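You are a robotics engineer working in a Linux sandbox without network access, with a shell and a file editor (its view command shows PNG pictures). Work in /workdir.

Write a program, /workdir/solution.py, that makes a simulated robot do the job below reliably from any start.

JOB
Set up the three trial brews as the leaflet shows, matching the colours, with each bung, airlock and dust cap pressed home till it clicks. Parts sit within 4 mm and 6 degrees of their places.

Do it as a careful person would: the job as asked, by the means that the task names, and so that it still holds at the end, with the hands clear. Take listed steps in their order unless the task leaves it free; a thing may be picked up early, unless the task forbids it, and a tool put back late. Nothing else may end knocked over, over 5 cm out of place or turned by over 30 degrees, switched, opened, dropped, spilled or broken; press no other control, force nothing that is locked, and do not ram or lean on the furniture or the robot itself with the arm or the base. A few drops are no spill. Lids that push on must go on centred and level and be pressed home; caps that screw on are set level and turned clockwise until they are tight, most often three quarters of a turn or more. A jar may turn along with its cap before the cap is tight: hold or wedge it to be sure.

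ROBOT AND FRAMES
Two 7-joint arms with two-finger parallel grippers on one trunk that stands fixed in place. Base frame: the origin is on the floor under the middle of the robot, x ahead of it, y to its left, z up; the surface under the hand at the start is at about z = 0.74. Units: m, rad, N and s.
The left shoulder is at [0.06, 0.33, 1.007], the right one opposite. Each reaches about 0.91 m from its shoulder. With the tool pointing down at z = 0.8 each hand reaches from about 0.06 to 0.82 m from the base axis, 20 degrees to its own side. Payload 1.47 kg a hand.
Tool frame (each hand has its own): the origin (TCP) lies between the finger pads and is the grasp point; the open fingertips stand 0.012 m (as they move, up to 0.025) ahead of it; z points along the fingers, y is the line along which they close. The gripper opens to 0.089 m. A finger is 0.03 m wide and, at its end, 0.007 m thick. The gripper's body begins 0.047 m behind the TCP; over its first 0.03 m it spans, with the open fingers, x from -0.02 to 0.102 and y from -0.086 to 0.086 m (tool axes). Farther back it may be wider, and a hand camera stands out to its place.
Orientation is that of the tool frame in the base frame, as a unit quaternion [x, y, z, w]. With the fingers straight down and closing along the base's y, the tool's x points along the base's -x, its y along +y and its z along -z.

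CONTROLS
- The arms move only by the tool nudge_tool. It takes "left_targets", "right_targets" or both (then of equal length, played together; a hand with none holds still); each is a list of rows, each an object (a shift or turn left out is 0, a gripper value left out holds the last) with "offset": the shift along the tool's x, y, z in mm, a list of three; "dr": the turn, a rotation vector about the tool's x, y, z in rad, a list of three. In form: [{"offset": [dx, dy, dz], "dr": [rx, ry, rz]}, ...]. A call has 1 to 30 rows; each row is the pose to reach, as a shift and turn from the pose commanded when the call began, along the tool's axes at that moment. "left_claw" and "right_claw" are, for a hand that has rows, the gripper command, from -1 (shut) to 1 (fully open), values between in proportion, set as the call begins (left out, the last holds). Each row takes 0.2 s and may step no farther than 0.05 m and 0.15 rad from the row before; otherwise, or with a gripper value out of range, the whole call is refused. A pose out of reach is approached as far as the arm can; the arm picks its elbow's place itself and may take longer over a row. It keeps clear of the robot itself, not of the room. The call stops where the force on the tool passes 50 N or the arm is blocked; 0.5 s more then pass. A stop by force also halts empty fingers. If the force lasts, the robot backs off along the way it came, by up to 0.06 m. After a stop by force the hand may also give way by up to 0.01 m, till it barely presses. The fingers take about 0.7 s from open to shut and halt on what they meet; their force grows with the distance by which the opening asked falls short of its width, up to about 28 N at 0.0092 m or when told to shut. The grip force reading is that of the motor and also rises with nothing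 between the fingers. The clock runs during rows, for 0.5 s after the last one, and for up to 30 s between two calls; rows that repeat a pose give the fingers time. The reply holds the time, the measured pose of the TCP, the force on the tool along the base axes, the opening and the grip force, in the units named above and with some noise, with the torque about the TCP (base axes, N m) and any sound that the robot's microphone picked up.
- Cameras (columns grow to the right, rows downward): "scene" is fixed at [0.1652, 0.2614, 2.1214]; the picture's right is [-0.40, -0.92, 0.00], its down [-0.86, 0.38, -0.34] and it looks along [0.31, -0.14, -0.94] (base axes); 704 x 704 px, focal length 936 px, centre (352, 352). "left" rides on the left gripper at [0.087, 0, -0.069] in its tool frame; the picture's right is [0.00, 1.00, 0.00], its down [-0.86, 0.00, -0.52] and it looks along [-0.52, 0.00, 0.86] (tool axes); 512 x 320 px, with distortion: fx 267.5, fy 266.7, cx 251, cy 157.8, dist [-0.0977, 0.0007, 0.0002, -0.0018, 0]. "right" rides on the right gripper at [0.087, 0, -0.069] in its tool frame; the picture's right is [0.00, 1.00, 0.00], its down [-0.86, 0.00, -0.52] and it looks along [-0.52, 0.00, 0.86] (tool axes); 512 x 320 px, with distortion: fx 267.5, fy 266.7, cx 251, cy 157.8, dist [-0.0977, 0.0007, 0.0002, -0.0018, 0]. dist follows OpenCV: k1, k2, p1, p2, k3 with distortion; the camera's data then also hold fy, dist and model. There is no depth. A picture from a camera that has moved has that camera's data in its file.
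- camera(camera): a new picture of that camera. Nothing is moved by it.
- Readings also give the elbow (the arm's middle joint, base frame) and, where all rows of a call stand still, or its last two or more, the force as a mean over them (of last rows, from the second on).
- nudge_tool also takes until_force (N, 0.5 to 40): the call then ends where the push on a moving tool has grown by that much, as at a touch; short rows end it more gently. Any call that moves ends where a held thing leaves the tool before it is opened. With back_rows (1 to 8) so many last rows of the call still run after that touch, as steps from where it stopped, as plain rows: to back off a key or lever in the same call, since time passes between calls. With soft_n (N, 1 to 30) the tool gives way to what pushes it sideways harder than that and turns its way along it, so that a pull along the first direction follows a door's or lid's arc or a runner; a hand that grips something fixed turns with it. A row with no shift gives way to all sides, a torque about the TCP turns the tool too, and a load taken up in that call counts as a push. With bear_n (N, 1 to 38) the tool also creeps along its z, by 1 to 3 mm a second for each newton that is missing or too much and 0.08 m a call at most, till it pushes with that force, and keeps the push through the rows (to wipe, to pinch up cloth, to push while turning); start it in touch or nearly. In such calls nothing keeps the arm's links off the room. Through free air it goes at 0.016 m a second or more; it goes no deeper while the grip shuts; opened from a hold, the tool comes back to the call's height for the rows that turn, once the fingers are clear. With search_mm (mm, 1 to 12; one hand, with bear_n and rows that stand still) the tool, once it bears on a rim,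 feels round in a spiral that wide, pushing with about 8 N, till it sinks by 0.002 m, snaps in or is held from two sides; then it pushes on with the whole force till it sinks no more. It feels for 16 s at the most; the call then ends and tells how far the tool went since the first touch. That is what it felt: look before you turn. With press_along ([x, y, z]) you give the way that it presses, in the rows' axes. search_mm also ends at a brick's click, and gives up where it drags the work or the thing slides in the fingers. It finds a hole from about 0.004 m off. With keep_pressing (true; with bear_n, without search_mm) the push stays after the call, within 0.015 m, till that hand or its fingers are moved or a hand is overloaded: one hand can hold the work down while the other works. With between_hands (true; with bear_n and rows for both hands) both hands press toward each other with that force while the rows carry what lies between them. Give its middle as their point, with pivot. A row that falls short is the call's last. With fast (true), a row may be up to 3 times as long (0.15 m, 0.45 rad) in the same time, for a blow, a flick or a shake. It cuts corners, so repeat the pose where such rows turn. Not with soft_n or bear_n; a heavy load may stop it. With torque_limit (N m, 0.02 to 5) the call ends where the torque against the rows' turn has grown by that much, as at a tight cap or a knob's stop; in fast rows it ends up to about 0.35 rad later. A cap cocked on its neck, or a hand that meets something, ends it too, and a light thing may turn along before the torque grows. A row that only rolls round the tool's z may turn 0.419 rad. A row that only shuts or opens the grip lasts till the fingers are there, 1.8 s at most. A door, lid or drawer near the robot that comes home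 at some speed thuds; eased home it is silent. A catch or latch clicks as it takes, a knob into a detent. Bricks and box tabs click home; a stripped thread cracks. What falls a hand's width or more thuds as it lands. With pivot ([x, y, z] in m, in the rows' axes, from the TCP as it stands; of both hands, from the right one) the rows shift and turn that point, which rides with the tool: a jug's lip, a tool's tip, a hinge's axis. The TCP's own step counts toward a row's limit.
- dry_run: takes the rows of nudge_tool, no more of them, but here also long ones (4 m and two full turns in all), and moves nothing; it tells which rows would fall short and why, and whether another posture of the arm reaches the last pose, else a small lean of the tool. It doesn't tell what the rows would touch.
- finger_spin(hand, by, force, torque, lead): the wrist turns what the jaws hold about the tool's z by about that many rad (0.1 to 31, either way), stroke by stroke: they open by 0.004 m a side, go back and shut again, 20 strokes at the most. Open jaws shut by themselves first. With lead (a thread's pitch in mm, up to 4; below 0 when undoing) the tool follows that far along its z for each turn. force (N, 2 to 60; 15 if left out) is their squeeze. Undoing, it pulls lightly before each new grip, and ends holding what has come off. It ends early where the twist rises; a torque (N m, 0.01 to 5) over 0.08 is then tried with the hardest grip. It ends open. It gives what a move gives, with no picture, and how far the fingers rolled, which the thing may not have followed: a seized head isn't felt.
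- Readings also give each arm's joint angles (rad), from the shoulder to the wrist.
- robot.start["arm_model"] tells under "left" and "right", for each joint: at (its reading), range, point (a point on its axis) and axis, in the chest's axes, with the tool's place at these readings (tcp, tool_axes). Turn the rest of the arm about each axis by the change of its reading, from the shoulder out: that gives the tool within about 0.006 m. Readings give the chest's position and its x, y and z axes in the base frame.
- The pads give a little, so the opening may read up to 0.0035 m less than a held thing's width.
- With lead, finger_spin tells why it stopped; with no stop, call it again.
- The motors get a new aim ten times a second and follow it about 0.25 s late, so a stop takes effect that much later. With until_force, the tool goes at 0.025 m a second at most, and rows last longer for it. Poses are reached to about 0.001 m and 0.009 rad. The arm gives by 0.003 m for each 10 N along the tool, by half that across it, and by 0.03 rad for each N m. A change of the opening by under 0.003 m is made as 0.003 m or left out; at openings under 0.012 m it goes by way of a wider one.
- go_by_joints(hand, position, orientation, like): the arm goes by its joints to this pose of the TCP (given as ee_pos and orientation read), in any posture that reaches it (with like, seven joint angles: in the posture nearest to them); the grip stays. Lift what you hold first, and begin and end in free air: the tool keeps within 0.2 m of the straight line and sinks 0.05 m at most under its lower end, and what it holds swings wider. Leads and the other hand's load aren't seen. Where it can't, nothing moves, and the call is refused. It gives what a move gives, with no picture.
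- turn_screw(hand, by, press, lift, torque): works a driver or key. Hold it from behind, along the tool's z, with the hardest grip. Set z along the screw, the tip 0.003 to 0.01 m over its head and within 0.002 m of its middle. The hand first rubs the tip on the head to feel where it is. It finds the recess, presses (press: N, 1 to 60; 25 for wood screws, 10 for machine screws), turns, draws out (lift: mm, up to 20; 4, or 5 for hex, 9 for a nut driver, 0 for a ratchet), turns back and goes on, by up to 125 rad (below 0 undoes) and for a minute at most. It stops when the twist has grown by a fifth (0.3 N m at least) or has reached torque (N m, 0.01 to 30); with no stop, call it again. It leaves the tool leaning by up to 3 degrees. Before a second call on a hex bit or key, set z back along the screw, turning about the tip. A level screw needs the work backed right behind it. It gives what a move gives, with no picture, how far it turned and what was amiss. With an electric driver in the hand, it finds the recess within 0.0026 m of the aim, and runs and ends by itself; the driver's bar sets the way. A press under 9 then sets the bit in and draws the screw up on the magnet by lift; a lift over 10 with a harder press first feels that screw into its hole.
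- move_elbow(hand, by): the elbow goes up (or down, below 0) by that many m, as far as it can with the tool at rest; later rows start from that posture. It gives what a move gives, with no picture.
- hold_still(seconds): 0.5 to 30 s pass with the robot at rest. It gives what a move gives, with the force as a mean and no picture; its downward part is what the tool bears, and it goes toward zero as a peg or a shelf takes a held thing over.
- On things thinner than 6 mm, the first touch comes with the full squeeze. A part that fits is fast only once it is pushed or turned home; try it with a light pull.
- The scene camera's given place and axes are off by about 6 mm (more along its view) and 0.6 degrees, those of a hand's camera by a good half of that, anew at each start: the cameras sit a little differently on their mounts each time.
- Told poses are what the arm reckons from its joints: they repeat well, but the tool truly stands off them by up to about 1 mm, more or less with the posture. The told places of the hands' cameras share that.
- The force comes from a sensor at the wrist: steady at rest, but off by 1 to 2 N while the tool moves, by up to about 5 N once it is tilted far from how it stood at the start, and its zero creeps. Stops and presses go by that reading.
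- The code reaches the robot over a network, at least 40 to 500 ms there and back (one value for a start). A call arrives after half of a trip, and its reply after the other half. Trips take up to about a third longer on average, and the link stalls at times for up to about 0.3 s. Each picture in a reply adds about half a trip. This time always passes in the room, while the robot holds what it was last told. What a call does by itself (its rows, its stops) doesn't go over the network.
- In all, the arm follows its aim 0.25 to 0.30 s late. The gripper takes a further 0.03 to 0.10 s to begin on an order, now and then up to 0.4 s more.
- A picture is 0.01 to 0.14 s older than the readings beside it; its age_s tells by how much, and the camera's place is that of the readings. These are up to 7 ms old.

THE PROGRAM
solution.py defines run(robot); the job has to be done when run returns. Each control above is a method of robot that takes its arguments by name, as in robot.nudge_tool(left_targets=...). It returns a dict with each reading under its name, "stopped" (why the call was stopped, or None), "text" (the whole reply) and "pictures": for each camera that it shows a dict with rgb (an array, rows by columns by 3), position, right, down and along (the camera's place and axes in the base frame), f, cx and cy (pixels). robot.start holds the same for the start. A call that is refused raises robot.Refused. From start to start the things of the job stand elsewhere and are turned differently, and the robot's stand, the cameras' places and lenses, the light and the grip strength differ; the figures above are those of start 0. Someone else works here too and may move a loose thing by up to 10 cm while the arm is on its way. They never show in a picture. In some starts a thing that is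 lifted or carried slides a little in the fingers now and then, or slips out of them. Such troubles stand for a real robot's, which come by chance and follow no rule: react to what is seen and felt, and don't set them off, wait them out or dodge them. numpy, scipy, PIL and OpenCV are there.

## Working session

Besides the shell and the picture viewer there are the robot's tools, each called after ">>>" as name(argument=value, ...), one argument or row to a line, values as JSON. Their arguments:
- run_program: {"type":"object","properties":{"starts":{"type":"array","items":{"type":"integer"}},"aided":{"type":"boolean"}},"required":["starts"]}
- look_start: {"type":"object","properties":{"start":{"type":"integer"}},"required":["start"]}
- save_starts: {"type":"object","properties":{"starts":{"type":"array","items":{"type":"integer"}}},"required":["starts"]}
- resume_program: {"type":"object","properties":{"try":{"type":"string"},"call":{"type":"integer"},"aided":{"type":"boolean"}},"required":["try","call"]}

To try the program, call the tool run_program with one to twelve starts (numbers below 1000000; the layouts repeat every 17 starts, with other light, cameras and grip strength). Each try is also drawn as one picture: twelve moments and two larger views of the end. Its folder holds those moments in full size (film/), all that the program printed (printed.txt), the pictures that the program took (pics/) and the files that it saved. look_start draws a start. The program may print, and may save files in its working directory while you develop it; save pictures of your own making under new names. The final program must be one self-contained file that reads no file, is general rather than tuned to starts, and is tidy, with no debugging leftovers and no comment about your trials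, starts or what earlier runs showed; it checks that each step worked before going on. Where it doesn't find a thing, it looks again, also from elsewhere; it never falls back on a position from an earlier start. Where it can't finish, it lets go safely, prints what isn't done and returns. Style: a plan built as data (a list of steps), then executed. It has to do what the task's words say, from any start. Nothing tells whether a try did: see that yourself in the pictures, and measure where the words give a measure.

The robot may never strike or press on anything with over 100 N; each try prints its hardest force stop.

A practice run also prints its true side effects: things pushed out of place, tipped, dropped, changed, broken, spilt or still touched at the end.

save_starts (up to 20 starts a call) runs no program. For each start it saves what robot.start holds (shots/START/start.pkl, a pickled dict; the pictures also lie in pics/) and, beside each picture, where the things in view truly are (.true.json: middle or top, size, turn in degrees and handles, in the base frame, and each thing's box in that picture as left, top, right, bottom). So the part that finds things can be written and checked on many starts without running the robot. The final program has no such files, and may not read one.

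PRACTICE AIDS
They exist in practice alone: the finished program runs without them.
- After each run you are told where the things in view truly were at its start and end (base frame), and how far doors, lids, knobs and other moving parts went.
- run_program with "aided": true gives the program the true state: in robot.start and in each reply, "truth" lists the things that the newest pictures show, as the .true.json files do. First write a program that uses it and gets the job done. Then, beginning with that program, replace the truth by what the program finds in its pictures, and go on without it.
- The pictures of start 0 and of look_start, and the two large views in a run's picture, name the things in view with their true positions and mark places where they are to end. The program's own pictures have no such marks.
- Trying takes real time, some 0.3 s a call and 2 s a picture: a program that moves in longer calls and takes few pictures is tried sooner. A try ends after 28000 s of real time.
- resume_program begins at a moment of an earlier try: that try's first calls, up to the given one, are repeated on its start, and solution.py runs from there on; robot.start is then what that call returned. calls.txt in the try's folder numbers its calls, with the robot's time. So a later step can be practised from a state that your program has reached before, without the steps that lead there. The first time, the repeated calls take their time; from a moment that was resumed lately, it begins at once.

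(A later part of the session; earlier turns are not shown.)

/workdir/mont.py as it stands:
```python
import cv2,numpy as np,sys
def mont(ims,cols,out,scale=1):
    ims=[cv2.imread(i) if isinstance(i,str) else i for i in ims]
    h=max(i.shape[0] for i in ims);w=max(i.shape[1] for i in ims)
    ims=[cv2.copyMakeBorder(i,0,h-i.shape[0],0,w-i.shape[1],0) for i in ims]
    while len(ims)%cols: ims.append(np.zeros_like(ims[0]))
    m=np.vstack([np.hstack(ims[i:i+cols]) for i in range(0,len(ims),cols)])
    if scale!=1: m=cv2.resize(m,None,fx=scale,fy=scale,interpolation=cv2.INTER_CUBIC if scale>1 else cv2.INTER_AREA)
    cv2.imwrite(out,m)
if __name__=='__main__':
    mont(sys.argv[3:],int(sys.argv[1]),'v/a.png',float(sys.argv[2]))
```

View /workdir/runs/038_start209/film.png

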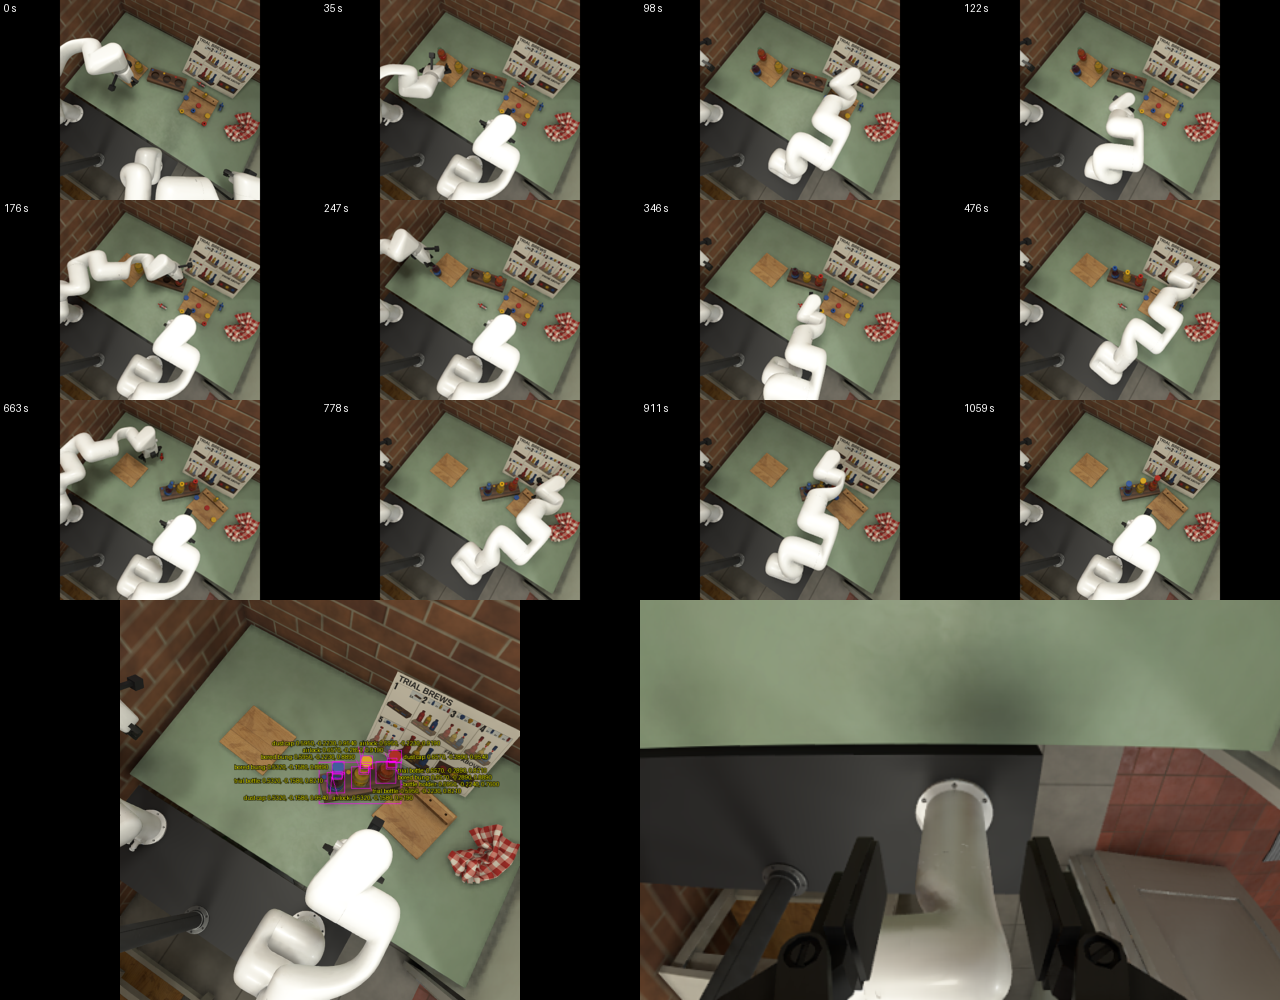

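```bash
cd /workdir && cat src/k_job.py
```

```text
# ----------------------------------------------------------------------------------------------
# The job
# ----------------------------------------------------------------------------------------------
SURVEY = ((0.44, -0.13, -30, 50), (0.43, -0.34, 30, 50), (0.62, -0.24, 0, 40), (0.64, -0.32, 60, 5), (0.70, -0.45, -60, 5))
SURVEY_HEIGHT = 1.16        # of the camera; above: its x and y and the tool's azimuth and lean, for the right hand
HOPS = np.vstack([np.zeros(3), 0.0018 * heading(circle(6)[[0, 3, 1, 4, 2, 5]]), 0.0036 * heading(circle(10))])
TOUCH_FORCE, PROBE_FORCE, HELD_FORCE, PRESS_FORCE = 4, 6, 30, 40
LAID_FROM = 0.008           # how far the fingertips may stand below a small part that is laid down
STROKE = 0.06               # of the fingertips over a part that they draw into the open
EASY, BEARABLE = 4.5, 6     # costs of carrying a part


@dataclass(eq=False)
class Carry:
    """How to take a part and where to bring it: to its seat, or else to one of some frames on the table."""
    cost: float
    pick: Reach = None
    rests: np.ndarray = None


class Job:
    def __init__(self, robot):
        readings = dict(robot.start)
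        self.arms = [Arm(robot, readings, hand) for hand in HANDS]
        self.scene = Scene(self.arms)
        self.calibration = Calibration([arm.camera for arm in self.arms])
        self.first_views = [arm.view() for arm in self.arms]
        self.random = np.random.default_rng(0)
        self.home = set()           # the kinds and colours of the parts that are home
        self.missed = []            # where the fingertips were to be in grips that failed

    # -- Moving about and looking

    def other(self, arm):
        return self.arms[1 - self.arms.index(arm)]

    def nearer(self, point):
        return min(self.arms, key=lambda arm: norm(arm.kinematics.shoulder - point))

    def things(self, arm, without=None):
        """What an arm has to keep clear of while the other is parked, apart from the floor."""
        other = self.other(arm)
        return self.scene.furniture() + self.scene.parts(without) + [other.body(other.parked)]

    def park(self, arm):
        other = self.other(arm)
        arm.travel(arm.parked, self.scene.floor + self.scene.furniture() + self.scene.parts() + [other.body(other.posture)])

    def send(self, arm, posture):
        self.park(self.other(arm))
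        arm.travel(posture, self.things(arm) + self.scene.floor)

    def survey(self):
        """Looks over the whole table with both hands; each further time from other places, and from further in if a wall is close."""
        views, self.first_views = self.first_views, []
        scatter = 0 if views else np.array([0.05, 0.07, 25, 8])
        for arm, side in zip(self.arms[::-1], (1, -1)):
            arm.jaws(WIDE_OPEN)
            for spot in SURVEY:
                for share in np.linspace(0, 1, 4):
                    x, y, azimuth, lean = spot + (1 - share) * scatter * self.random.normal(size=4) + (0, 0.09 * share, 0, 0)
                    axes = leaning(side * np.radians(azimuth), np.radians(lean))
                    tool = pose(axes, (x, side * y, SURVEY_HEIGHT) - axes @ arm.camera.on_tool[:3, 3])
                    postures, strain = arm.kinematics.solve(tool[None])
                    if np.isfinite(strain[0]) and arm.room(postures, self.things(arm) + self.scene.floor)[1][0] > 0.02:
                        with contextlib.suppress(NoWay):
                            self.send(arm, postures[0])
                            views.append(arm.look())
                            break
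        if self.scene.table is None:
            for view in views:
                self.calibration.add(view)
            self.calibration.solve()
            tune(views)
        self.scene.take_in(views)

    def inspect(self, arm, part, count, points=None, like=None):
        """Close views of a part, or of some points near it, from several sides."""
        blockers = self.scene.furniture() + self.scene.parts(without=part)
        postures, costs, sights = viewpoints(arm, part.hull() if points is None else points,
                                             self.things(arm) + self.scene.floor, blockers, like)
        views = []
        while len(views) < count and np.isfinite(costs).any():
            best = np.argmin(costs + 0.3 * norm(postures - arm.posture))
            costs[best] = np.inf
            with contextlib.suppress(NoWay):
                self.send(arm, postures[best])
                views.append(self.look_past(arm))
                costs += 3 * ramp(angle_between(sights, sights[best]), 1.1, 0)
        if not views:
            raise Trouble(f"there is no way to look at the {part}")
        return views

    def look_past(self, arm):
        """A view without what the hand holds; from it, the place of that in the fingers is measured."""
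        view = arm.look()
        if arm.held:
            held = fit_in_hand(view, arm.held)
            if credibility([view], held.moved(view.tool)) < ABSENT:
                raise Trouble(f"the {held} is not seen in the fingers")
            arm.held, view = held, masked(view, [held.moved(view.tool)])
        self.calibration.add(view)
        return view

    def watch(self, arm, views, kind, colour):
        """Views of a seat, and what they show below it. Where the given ones don't show that, it looks over the whole holder."""
        with contextlib.suppress(Trouble):
            return views, self.scene.follow(views, kind, colour)
        points = np.array([self.scene.holder.dot(own).top + 0.003 * UP for own in COLOURS]
                          + [self.scene.seat(BOTTLE, own).top for own in COLOURS])
        doubted, self.scene.doubted = self.scene.doubted, True
        views = self.inspect(arm, self.scene.seat(BOTTLE, colour), 3, points)
        below = self.scene.follow(views, kind, colour)
        self.scene.doubted = doubted
        return views, below

    def examine(self, arm, kind, colour):
        """The uppermost part of a brew as close views show it. If it isn't there, it counts as lost."""
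        views, below = self.watch(arm, self.inspect(arm, self.scene.brew(colour), 3), kind, colour)
        if below:
            part = Part.standing(kind, colour, below.top - 0.7 * kind.sinks * below.axis, below.axis)
            near = self.scene.of(views, part)
            part = fit_edges(near, part, np.diag([0.0015, 0.0015, 0.004, 0.08, 0.08, 0.08])[:5])
            part = part if credibility(near, part) > CREDIBLE else None
        else:
            part = self.scene.fit_brew(views, self.scene.brew(colour))
        if not part:
            self.scene.placed[colour].remove(kind)
            self.home.discard((kind, colour))
            raise Trouble(f"the {colour} {kind.name} was not found")
        return part

    # -- Choosing how to carry a part

    def beneath(self, colour):
        return [self.scene.brew(colour)] if self.scene.placed[colour] else []

    def puts(self, arm, options, goals, close, carried=None):
        things = [thing for thing in self.things(arm, without=carried)
                  if not any(isinstance(thing, Part) and overlap(thing, near) for near in close)]
        return reaches(arm, goals, options, things, self.scene.floor, close)

    def choose(self, part, viewer, rests=None):
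        """The best way to carry a part to its seat, or to one of some frames; the hand that has seen it is preferred."""
        uses = [FOR_ALL] + [FOR_UPRIGHT] * int(part.lean < 0.2) + [FOR_SHIFTING] * (rests is not None)
        options = [hold for hold in holds(part.kind) if hold.use in uses]
        goals, close = (self.scene.seat(part.kind, part.colour).frame @ SPINS, self.beneath(part.colour)) if rests is None else (rests, [])
        carries = [Carry(np.inf)]
        for arm in self.arms:
            picks = reaches(arm, part.frame @ SPINS, options, self.things(arm, without=part), self.scene.floor, [part],
                            shunned=self.missed)
            picks = {pick.hold: pick for pick in best_of_families(picks)}
            carries += [Carry(picks[put.hold].cost + put.cost - put.hold.cost - (arm is viewer), picks[put.hold], rests)
                        for put in self.puts(arm, list(picks), goals, close, part)]
        return min(carries, key=lambda carry: carry.cost + self.random.normal(0, 0.05))

    def resting_frames(self, kind, leans):
        """Frames of a part at some leans on free spots of the table."""
        parts = [Part(kind, "", np.zeros(3), axis) for lean in leans
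                 for axis in heading(np.pi + np.radians((0, -30, 30, -60, 60, -90, 90)) if lean else [0]) * np.sin(lean) + UP * np.cos(lean)]
        return np.concatenate([shifted(part.frame, spot + (LAID_FROM * (kind != BOTTLE) - part.lowest) * UP) @ SPINS
                               for spot in self.scene.free_spots(2) for part in parts])

    def detour(self, part, viewer):
        """The best way to carry a part to a free spot. Standing is preferred, as it is then the easiest to seat."""
        carries = {lean: self.choose(part, viewer, self.resting_frames(part.kind, [lean])) for lean in part.kind.rests}
        return carries[min(carries, key=lambda lean: carries[lean].cost + 2 * lean)]

    def prepare(self, kind, colour, bearable):
        """A part, close views of it by the hand that is to take it, and the way to carry it.

        It goes by way of the table where the cost of the straight way is more than bearable."""
        self.calibration.solve()
        viewer = views = None
        for _ in range(6):
            if (kind, colour) not in self.scene.loose:
                raise Trouble(f"the {colour} {kind.name} is no longer where it was")
            part = self.scene.loose[kind, colour]
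            carry = self.choose(part, viewer) if bearable else Carry(np.inf)
            if carry.cost > bearable:
                detour = self.detour(part, viewer)
                carry = detour if detour.cost + 2 < carry.cost else carry
            if viewer and (not carry.pick or carry.pick.arm is viewer):
                return part, views, carry
            viewer = carry.pick.arm if carry.pick else self.nearer(part.middle)
            views = self.inspect(viewer, part, 3)
            self.scene.review(views, part)
            now = self.scene.loose.get((kind, colour))
            viewer = viewer if now and norm(now.middle - part.middle) < 0.02 else None
        raise Trouble(f"the {colour} {kind.name} is not seen clearly")

    # -- Taking and setting down

    def take(self, part, views, reach):
        """Comes down just over a part, sees that it is still there, and lifts it."""
        arm = reach.arm
        arm.jaws(reach.opening)
        self.send(arm, reach.posture)
        tips = apply(reach.tool, grid((-0.016, 0.016), (-reach.opening / 2, reach.opening / 2), [fingertip(reach.opening)]))
        share = np.clip((part.highest + 0.006 - tips[:, 2].min()) / reach.way[2], 0.3, 1)
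        arm.move(shifted(reach.tool, share * reach.way))
        last = self.scene.of([arm.look()], part)
        now = fit_edges(self.scene.of(views, part) + last, part, 0.05 * UNTURNED)
        if last and credibility(last, now) < ABSENT:
            arm.move(shifted(reach.tool, reach.way), within=0.01)
            raise Trouble(f"the {part} is no longer where it was")
        goal = shifted(reach.tool, now.middle - part.middle)
        arm.move(shifted(goal, share * reach.way))
        arm.line(goal, step=0.01, until_force=TOUCH_FORCE)
        arrived = norm(arm.tool[:3, 3] - goal[:3, 3]) < 0.004
        inside = now.moved(np.linalg.inv(arm.tool))
        if arrived:
            arm.jaws(0)
        if not arrived or not -0.007 < arm.gap - reach.hold.width < 0.004:
            self.missed += list(fingertips(goal, reach.hold.width))
            self.let_go(reach)
            raise Trouble(f"the fingers missed the {part}")
        axis = unit(inside.axis * (1, 0, 1)) if abs(inside.axis[1]) < 0.7 else unit(inside.axis * (0, 1, 0))
        arm.held = replace(inside, middle=inside.middle * (1, 0, 1), axis=axis)
        del self.scene.loose[part.kind, part.colour]
        arm.rise(HOVER * UP)
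        self.look_past(arm)

    def let_go(self, reach):
        reach.arm.held = None
        reach.arm.jaws(reach.opening)
        reach.arm.rise(reach.way)

    def replan(self, arm, goals, close):
        """The best way to set down what an arm holds, as it truly lies in the fingers."""
        hold = Hold(np.linalg.inv(arm.held.frame), arm.gap + (0.005 if arm.held.kind == BUNG else 0.001), FOR_ALL, 0, ())
        found = self.puts(arm, [hold], goals, close) or self.puts(arm, [hold], shifted(goals, 0.004 * UP), close)
        if not found:
            raise Trouble(f"there is no way to set down the {arm.held}")
        return found[0]

    def set_aside(self, arm, goals):
        """Lays what an arm holds on a free spot of the table."""
        reach = self.replan(arm, goals, [])
        self.send(arm, reach.posture)
        arm.line(shifted(reach.tool, -(LAID_FROM + 0.008) * UP), until_force=TOUCH_FORCE)
        part = arm.held.moved(arm.tool)
        self.scene.loose[part.kind, part.colour] = part
        self.let_go(reach)

    def shift(self, kind, colour):
        """Moves a part to a free spot. Tells whether there was a way."""
        part, views, carry = self.prepare(kind, colour, bearable=0)
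        if carry.pick:
            self.take(part, views, carry.pick)
            self.set_aside(carry.pick.arm, carry.rests)
        return carry.pick is not None

    def make_room(self, part):
        """Moves the nearest neighbour of a part out of its way, or else the part itself."""
        for other in sorted(self.scene.loose.values(), key=lambda other: norm(other.middle - part.middle))[1:4]:
            if norm(other.middle - part.middle) < 0.15 and self.shift(other.kind, other.colour):
                return
        self.draw_out(part)

    def draw_out(self, part):
        """Rolls or drags a low part a little towards the open and the robot, with the fingertips on top of it."""
        around, ways = self.scene.furniture() + self.scene.parts(without=part), heading(circle(24))
        middles, radii = part.balls()
        way = ways[np.argmax(clearance(around, middles + 0.5 * STROKE * ways[:, None], radii, 0.03)
                             + 0.03 * ways @ unit(self.nearer(part.middle).kinematics.shoulder - part.middle))]
        frames = pose(position=(*(part.middle - 0.3 * part.kind.radius * way)[:2], part.highest)) @ SPINS

        def clear_stroke(reach):
            ends = shifted(reach.tool, STROKE * np.array([way / 2, way]))
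            postures, reached = reach.arm.kinematics.follow(ends, [reach.posture] * 2)
            return reached.all() and reach.arm.room(postures, self.things(reach.arm, without=part))[1].min() > 0.005

        for arm in self.arms:
            arm.jaws(PRESSING_GAP)
        found = list(filter(clear_stroke, self.reach_top(part, frames, presses(75), 0.0)))
        if not found or part.highest > TABLE + 0.07:
            raise Trouble(f"there is no way to take the {part}")
        reach, arm = found[0], found[0].arm
        self.send(arm, reach.posture)
        if arm.line(shifted(reach.tool, -0.008 * UP), step=0.004, until_force=TOUCH_FORCE):
            arm.line(shifted(arm.tool, -0.002 * UP))
            arm.line(shifted(arm.tool, STROKE * way - 0.001 * UP), step=0.01)
            self.scene.loose[part.kind, part.colour] = part.moved(pose(position=0.5 * STROKE * way))
        arm.rise(reach.way)

    def urgent(self, part):
        """Whether a part beyond the holder can't go straight to its seat in its turn, and is as easy to move now as then."""
        later = copy.copy(self)
        later.scene = self.scene.later(part.kind)
        if part.middle[0] < self.scene.holder.frame[0, 3] or later.choose(part, None).cost < EASY:
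            return False
        rests = self.resting_frames(part.kind, part.kind.rests)
        return self.choose(part, None, rests).cost < later.choose(part, None, rests).cost + 1

    # -- Seating a part

    def place(self, kind, colour):
        """Takes a part to its seat, by way of the table if it can't be gripped as it lies."""
        for detours in range(5):
            part, views, carry = self.prepare(kind, colour, bearable=BEARABLE + 3 * detours)
            seat = self.scene.seat(kind, colour)
            if norm((part.foot - seat.foot) * (1, 1, 0.4)) < 0.005 and part.lean < 0.15:
                del self.scene.loose[kind, colour]
                return
            if not carry.pick:
                self.make_room(part)
                continue
            self.take(part, views, carry.pick)
            if carry.rests is None:
                return self.insert(carry.pick.arm, kind, colour)
            self.set_aside(carry.pick.arm, carry.rests)
        raise Trouble(f"there is no way to bring the {colour} {kind.name} to its place")

    def aim(self, reach, kind, colour, attempt):
        """Looks at a seat, in turn from near the start of a reach and from all round.

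        Gives the part as it is to sit, and the tool's pose for that."""
        arm, holder, like = reach.arm, self.scene.holder, None if attempt % 2 else shifted(reach.tool, reach.way)
        if kind == BOTTLE:
            mark, points = holder.dot(colour), np.array([holder.dot(own).top + 0.003 * UP for own in COLOURS + (colour, colour)])
        else:
            mark = self.scene.brew(colour)
            points = mark.hull()[mark.hull()[:, 2] > HOLDER_TOP + 0.03]
        _, below = self.watch(arm, self.inspect(arm, mark, 3 if attempt else 2, points, like), kind, colour)
        seat = Part.standing(kind, colour, below.top - kind.sinks * below.axis, below.axis) if below else self.scene.seat(kind, colour)
        held = arm.held.moved(reach.tool)
        swing = turn(unit(np.cross(held.axis, seat.axis)) * angle_between(held.axis, seat.axis))
        return seat, pose(swing @ reach.tool[:3, :3], seat.foot + swing @ (reach.tool[:3, 3] - held.foot))

    def insert(self, arm, kind, colour):
        """Sets what an arm holds into its seat, and pushes it home if it clicks there."""
        for attempt in range(3):
            reach = self.replan(arm, self.scene.seat(kind, colour).frame @ SPINS, self.beneath(colour))
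            seat, seated = self.aim(reach, kind, colour, attempt)
            if norm(seated[:3, 3] - reach.tool[:3, 3]) > 0.015 or norm(turn_of(seated[:3, :3].T @ reach.tool[:3, :3])) > 0.15:
                continue
            self.send(arm, reach.posture)
            if self.enter(arm, seated, kind, (HOPS if attempt else HOPS[:7]) * (2 if kind == BOTTLE else 1)):
                if kind == BOTTLE or self.push(arm, seated, HELD_FORCE):
                    self.home.add((kind, colour))
                else:
                    self.look_past(arm)
                if (kind, colour) in self.home or arm.held.moved(arm.tool).foot[2] < seat.foot[2] + kind.sinks - 0.003:
                    self.scene.placed[colour].append(kind)
                    return self.let_go(reach)
            arm.move(shifted(seated, HOVER * UP), within=0.01)
        raise Trouble(f"the {colour} {kind.name} would not go in")

    def probe(self, arm, seated, kind):
        """Lowers a part gently towards its seat. Gives how deep it has gone in."""
        arm.move(shifted(seated, (kind.sinks + 0.005) * UP), within=0.0007)
        arm.line(shifted(seated, -0.006 * UP), step=0.003, until_force=PROBE_FORCE)
        return kind.sinks - (arm.tool[2, 3] - seated[2, 3])

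    def enter(self, arm, seated, kind, hops):
        """Tries places close to a seat till a part goes in and doesn't land on the rim. Tells whether it did."""
        depths, enough = [], 0.0025 if kind == BUNG else 0.5 * kind.sinks
        for hop in hops:
            depths.append(self.probe(arm, shifted(seated, hop), kind))
            if depths[-1] > max(depths[:-1], default=-np.inf) - 0.001 and max(depths[-1], depths[-1] - min(depths)) > enough:
                return depths[-1] < kind.sinks + 0.0045
            arm.line(shifted(arm.tool, (max(depths[-1], 0) + 0.005) * UP))
            if max(depths) - min(depths) > enough:
                return self.probe(arm, shifted(seated, hops[np.argmax(depths)]), kind) > max(depths) - 0.001
        return False

    def push(self, arm, seated, force):
        """Pushes down bit by bit till there is a click, and eases off again. Tells whether there was one."""
        clicks, start, unloaded, sent = arm.clicks, arm.tool, arm.force, np.zeros(3)
        for _ in range(16):
            load, now = arm.force - unloaded, arm.tool[:3, 3]
            if arm.clicks > clicks or load[2] > force or now[2] < seated[2, 3] - 0.007:
                break
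            step = (0.6 * (start[:3, 3] - now) + 0.0003 * load) * (1, 1, 0) - 0.004 * UP
            stopped = arm.line(pose(blend(arm.tool, start, 0.6)[:3, :3], now + step))
            sent = arm.tool[:3, 3] - start[:3, 3] if stopped else sent + step
            if stopped:
                break
        arm.line(shifted(arm.tool, 0.85 * (arm.tool[:3, 3] - start[:3, 3] - sent)))
        return arm.clicks > clicks

    def reach_top(self, part, frames, options, spare):
        """The ways for either hand to reach the top of a part or a brew, the best first."""
        found = [reach for arm in self.arms
                 for reach in reaches(arm, frames, options, self.things(arm, without=part), self.scene.floor, [],
                                      openings=((spare, 0.0),))]
        if not found:
            raise Trouble(f"there is no way to reach the {part}")
        return sorted(found, key=lambda reach: reach.cost)

    def straighten(self, cap):
        """Brings the cap of a brew that leans back over its well, by closing the jaws round it there."""
        seat = self.scene.seat(CAP, cap.colour)
        azimuth = np.arctan2(*(cap.middle - seat.middle)[1::-1])
        frames = level([(*seat.foot[:2], azimuth + side * np.pi / 2) for side in (-1, 1)], seat.foot[2])
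        reach = self.reach_top(self.scene.brew(cap.colour), frames, [hold for hold in holds(CAP) if hold.use == FOR_ALL], WIDE_OPEN)[0]
        reach.arm.jaws(reach.opening)
        self.send(reach.arm, reach.posture)
        if not reach.arm.line(reach.tool, until_force=TOUCH_FORCE):
            reach.arm.jaws(reach.hold.width + 0.002)
        self.let_go(reach)

    def press(self, kind, colour):
        """Presses a part home from above with the fingertips."""
        seat = self.scene.seat(kind, colour)
        reach = self.reach_top(self.scene.brew(colour), pose(position=seat.top) @ SPINS, presses(45), 0.0)[0]
        arm, part = reach.arm, self.examine(reach.arm, kind, colour)
        seated = shifted(reach.tool, (part.top - seat.top) * (1, 1, 0))
        arm.jaws(PRESSING_GAP)
        self.send(arm, reach.posture)
        arm.move(shifted(seated, (kind.sinks + 0.008) * UP))
        arm.line(shifted(seated, -0.004 * UP), step=0.004, until_force=PROBE_FORCE)
        clicked = self.push(arm, seated, PRESS_FORCE)
        arm.rise(reach.way)
        if not clicked and self.examine(arm, kind, colour).top[2] > seat.top[2] + 0.0015:
            raise Trouble(f"the {seat} has not clicked")

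    # -- The steps

    def fetch(self):
        """Brings parts that the brews may shut in to free spots; twice over, as one may be in the way of another."""
        if self.scene.doubted:
            self.survey()
        for _, kind, colour in itertools.product(range(2), KINDS[1:], COLOURS):
            if (kind, colour) in self.scene.loose and self.urgent(self.scene.loose[kind, colour]):
                self.shift(kind, colour)

    def fit(self, kind, colour):
        """Brings a part to its seat and sees that it is home. One that isn't on the table may have fallen into its seat."""
        if self.scene.doubted or (kind, colour) in self.scene.missing():
            self.survey()
        if (kind, colour) in self.scene.loose:
            self.place(kind, colour)
        if kind not in self.scene.placed[colour]:
            self.scene.placed[colour].append(kind)
        if (kind, colour) not in self.home:
            if kind == BOTTLE:
                self.examine(self.nearer(self.scene.holder.well(colour)), kind, colour)
            else:
                self.press(kind, colour)
            self.home.add((kind, colour))

    def check(self, kind, colour):
        """Sees that a brew stands complete and upright, up to its last part."""
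        if self.scene.doubted:
            self.survey()
        part = self.examine(self.nearer(self.scene.holder.well(colour)), kind, colour)
        off = part.top - self.scene.seat(kind, colour).top
        if norm(off[:2]) > 0.007:
            self.straighten(part)
            raise Trouble(f"the {colour} brew leans")
        if off[2] > 0.003:
            self.home.discard((kind, colour))
            raise Trouble(f"the {colour} {kind.name} is not home")

    def clear(self):
        """Takes the hands away from the work."""
        for arm in self.arms:
            self.park(arm)

    def recover(self):
        """Backs off from whatever is close, and lays down what is held."""
        for arm in self.arms:
            with contextlib.suppress(*FAULTS):
                if arm.room(arm.posture, self.scene.floor + self.scene.furniture() + self.scene.parts())[1][0] < 0.025:
                    arm.rise(0.05 * UP)
            rests = arm.held.kind.rests if arm.held else ()
            for leans in (rests[:1], rests, (0, np.pi / 3), (0, np.pi / 3, np.pi)):
                with contextlib.suppress(*FAULTS):
                    if arm.held:
                        self.set_aside(arm, self.resting_frames(arm.held.kind, leans))
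            if arm.held:
                with contextlib.suppress(*FAULTS):
                    arm.line(shifted(arm.tool, (TABLE - arm.tool[2, 3]) * UP), until_force=TOUCH_FORCE)
                    arm.held = None
                    arm.jaws(arm.gap + 0.015)
                    arm.rise(HOVER * UP)
        self.scene.doubted |= bool(self.scene.missing())


# ----------------------------------------------------------------------------------------------
# The plan. As on the leaflet: all bottles, all bungs, all airlocks, all dust caps.
# ----------------------------------------------------------------------------------------------
TRIES = 8


@dataclass(frozen=True)
class Step:
    stage: int              # the steps of one stage may be taken in any order
    words: str
    action: object
    part: tuple = ()        # its kind and colour
    needed: bool = True


PLAN = ([Step(0, "look over the table", Job.survey),
         Step(1, "bring far parts within easy reach", Job.fetch, needed=False)]
        + [Step(stage, f"seat the {colour} {kind.name}", Job.fit, (kind, colour))
           for stage, kind in enumerate(KINDS, 2) for colour in COLOURS]
        + [Step(6, f"check the {colour} brew", Job.check, (CAP, colour)) for colour in COLOURS]
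        + [Step(7, "take the hands away", Job.clear)])


def run(robot):
    job, done, troubles = Job(robot), set(), {step: [] for step in PLAN}

    def due(step):
        """Whether a step is still to be tried, and all that it builds on is done."""
        earlier = [other for other in PLAN if other.needed and other.stage < step.stage and other.part[1:] in ((), step.part[1:])]
        return step not in done and len(troubles[step]) < TRIES and (step is PLAN[-1] or done.issuperset(earlier))

    def order(step):
        """Within a stage, parts that lie come first: the hand needs the most room to seat them."""
        return step.stage, len(troubles[step]) // 2, -getattr(job.scene.loose.get(step.part), "lean", 0)

    while any(map(due, PLAN)):
        step = min(filter(due, PLAN), key=order)
        try:
            step.action(job, *step.part)
            done.add(step)
        except FAULTS as trouble:
            print(f"Setback in trying to {step.words}: {trouble}")
            troubles[step].append(str(trouble))
            job.recover()
            done = {other for other in done if not other.part or other.part in job.home}
    for step in PLAN:
        if step.needed and step not in done:
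            print(f"Not done: {step.words}", *troubles[step][-1:], sep="; ")
```

```bash
cd /workdir && cat runs/038_start209/printed.txt; awk '$2>470 && $2<680' runs/038_start209/calls.txt | cut -c1-200 | paste -sd' ' | fold -w 220; ls runs/038_start209/pics | grep png | paste -sd' ' | fold -w 220; cat seq.py
```

```text
Setback in trying to seat the red airlock: the hand was stopped (stopped in row 3 (left hand): the force on the tool passed its limit at 93 N (the readings are from after the stop); the commanded pose is now the measured one)
335 474.6 s go_by_joints 336 475.9 s go_by_joints 337 477.0 s hold_still 338 477.1 s camera 339 479.4 s go_by_joints 340 480.5 s hold_still 341 480.6 s camera 342 484.3 s go_by_joints 343 485.4 s hold_still 344 485.5 s c
amera 345 487.4 s nudge_tool 346 489.9 s go_by_joints 347 491.1 s nudge_tool 348 492.2 s hold_still 349 492.3 s camera 350 493.2 s nudge_tool 351 495.1 s nudge_tool 352 496.9 s nudge_tool 353 498.1 s nudge_tool 354 499.2
 s hold_still 355 499.3 s camera 356 501.2 s go_by_joints 357 503.0 s go_by_joints 358 504.2 s go_by_joints 359 505.2 s hold_still 360 505.3 s camera 361 506.7 s go_by_joints 362 507.8 s go_by_joints 363 508.7 s go_by_jo
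ints 364 509.8 s hold_still 365 509.9 s camera 366 511.5 s go_by_joints 367 512.5 s go_by_joints 368 513.7 s nudge_tool 369 516.7 s nudge_tool 370 517.5 s nudge_tool 371 518.3 s nudge_tool 372 519.1 s nudge_tool 373 520.
0 s nudge_tool 374 520.8 s nudge_tool 375 521.6 s nudge_tool 376 523.0 s nudge_tool 377 524.2 s nudge_tool 378 528.7 s go_by_joints 379 530.5 s go_by_joints 380 532.3 s go_by_joints 381 534.5 s go_by_joints 382 535.6 s h
old_still 383 535.7 s camera 384 538.4 s go_by_joints 385 539.5 s hold_still 386 539.5 s camera 387 542.1 s go_by_joints 388 544.6 s go_by_joints 389 545.7 s hold_still 390 545.8 s camera 391 547.8 s nudge_tool 392 550.2
 s go_by_joints 393 552.8 s go_by_joints 394 554.0 s nudge_tool 395 555.1 s hold_still 396 555.2 s camera 397 556.1 s nudge_tool 398 558.0 s nudge_tool 399 559.5 s nudge_tool 400 560.9 s nudge_tool 401 562.0 s hold_still
 402 562.0 s camera 403 565.3 s go_by_joints 404 567.4 s go_by_joints 405 568.9 s go_by_joints 406 570.3 s go_by_joints 407 571.4 s hold_still 408 571.5 s camera 409 573.5 s go_by_joints 410 574.6 s hold_still 411 574.6 
s camera 412 576.3 s go_by_joints 413 579.6 s go_by_joints 414 581.2 s nudge_tool 415 582.2 s nudge_tool 416 584.4 s go_by_joints 417 585.6 s nudge_tool 418 588.3 s go_by_joints 419 589.5 s go_by_joints 420 591.6 s go_by
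_joints 421 593.8 s go_by_joints 422 594.8 s hold_still 423 594.9 s camera 424 598.2 s go_by_joints 425 600.2 s go_by_joints 426 602.2 s go_by_joints 427 603.3 s hold_still 428 603.4 s camera 429 606.0 s go_by_joints 430
 608.5 s go_by_joints 431 609.6 s hold_still 432 609.7 s camera 433 612.1 s go_by_joints 434 614.5 s go_by_joints 435 615.5 s hold_still 436 615.6 s camera 437 618.5 s go_by_joints 438 619.6 s hold_still 439 619.7 s came
ra 440 621.2 s nudge_tool 441 623.7 s go_by_joints 442 625.5 s go_by_joints 443 627.9 s go_by_joints 444 630.4 s go_by_joints 445 631.5 s hold_still 446 631.6 s camera 447 634.0 s go_by_joints 448 636.2 s go_by_joints 44
9 637.3 s hold_still 450 637.4 s camera 451 639.7 s go_by_joints 452 640.8 s hold_still 453 640.8 s camera 454 644.3 s go_by_joints 455 645.4 s hold_still 456 645.5 s camera 457 648.8 s go_by_joints 458 649.9 s hold_stil
l 459 649.9 s camera 460 662.9 s go_by_joints 461 664.0 s hold_still 462 664.1 s camera 463 665.8 s go_by_joints 464 666.9 s hold_still 465 667.0 s camera 466 669.3 s go_by_joints 467 671.3 s go_by_joints 468 672.4 s hol
d_still 469 672.5 s camera 470 675.4 s nudge_tool 471 677.6 s go_by_joints 472 679.0 s nudge_tool
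000_left.png 000_right.png 000_scene.png 007_right.png 012_right.png 017_right.png 021_right.png 025_right.png 032_left.png 037_left.png 041_left.png 044_left.png 048_left.png 053_right.png 058_right.png 063_right.png 06
9_right.png 077_right.png 087_left.png 090_left.png 094_left.png 100_left.png 107_left.png 112_left.png 117_left.png 130_left.png 133_left.png 136_left.png 142_left.png 149_left.png 153_left.png 157_left.png 170_left.png
 173_left.png 176_left.png 182_left.png 188_left.png 191_left.png 195_left.png 207_right.png 210_right.png 213_right.png 220_right.png 226_right.png 229_right.png 234_right.png 255_right.png 258_right.png 261_right.png 2
67_right.png 273_right.png 276_right.png 281_right.png 299_right.png 305_right.png 308_right.png 312_right.png 329_right.png 332_right.png 336_right.png 342_right.png 348_right.png 352_right.png 357_right.png 378_right.p
ng 381_right.png 384_right.png 389_right.png 395_right.png 401_right.png 406_right.png 425_left.png 428_left.png 432_left.png 438_left.png 445_left.png 452_left.png 455_left.png 468_right.png 473_right.png 477_right.png 
481_right.png 485_right.png 492_left.png 496_left.png 499_left.png 502_left.png 505_left.png 509_left.png 512_left.png 516_left.png 521_left.png 527_left.png 535_left.png 538_left.png 541_left.png 547_left.png 553_left.p
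ng 557_left.png 563_left.png 583_right.png 586_right.png 590_right.png 597_right.png 603_right.png 607_right.png 612_right.png 633_right.png 636_right.png 639_right.png 644_right.png 650_right.png 654_right.png 658_right
.png 675_right.png 678_right.png 681_right.png 686_right.png 692_right.png 696_right.png 700_right.png 718_right.png 723_right.png 727_right.png 740_right.png 744_right.png 749_right.png 757_right.png 763_right.png 767_r
ight.png 770_right.png 787_right.png 792_right.png 796_right.png 799_right.png 803_right.png 807_right.png 811_right.png 815_right.png 819_right.png
# python3 seq.py run n0 n1 cols scale : montage of pictures whose file number is n0..n1
import sys,glob,cv2
from mont import mont
num=lambda f:int(f.split('/')[-1].split('_')[0])
ims=[]
for f in sorted(glob.glob(f'runs/{sys.argv[1]}/pics/*.png'),key=num):
    if int(sys.argv[2])<=num(f)<=int(sys.argv[3]):
        im=cv2.imread(f);cv2.putText(im,f.split('/')[-1][:-4],(5,22),0,0.8,(255,255,255),2);ims.append(im)
mont(ims,int(sys.argv[4]),'v/a.png',float(sys.argv[5]))
```

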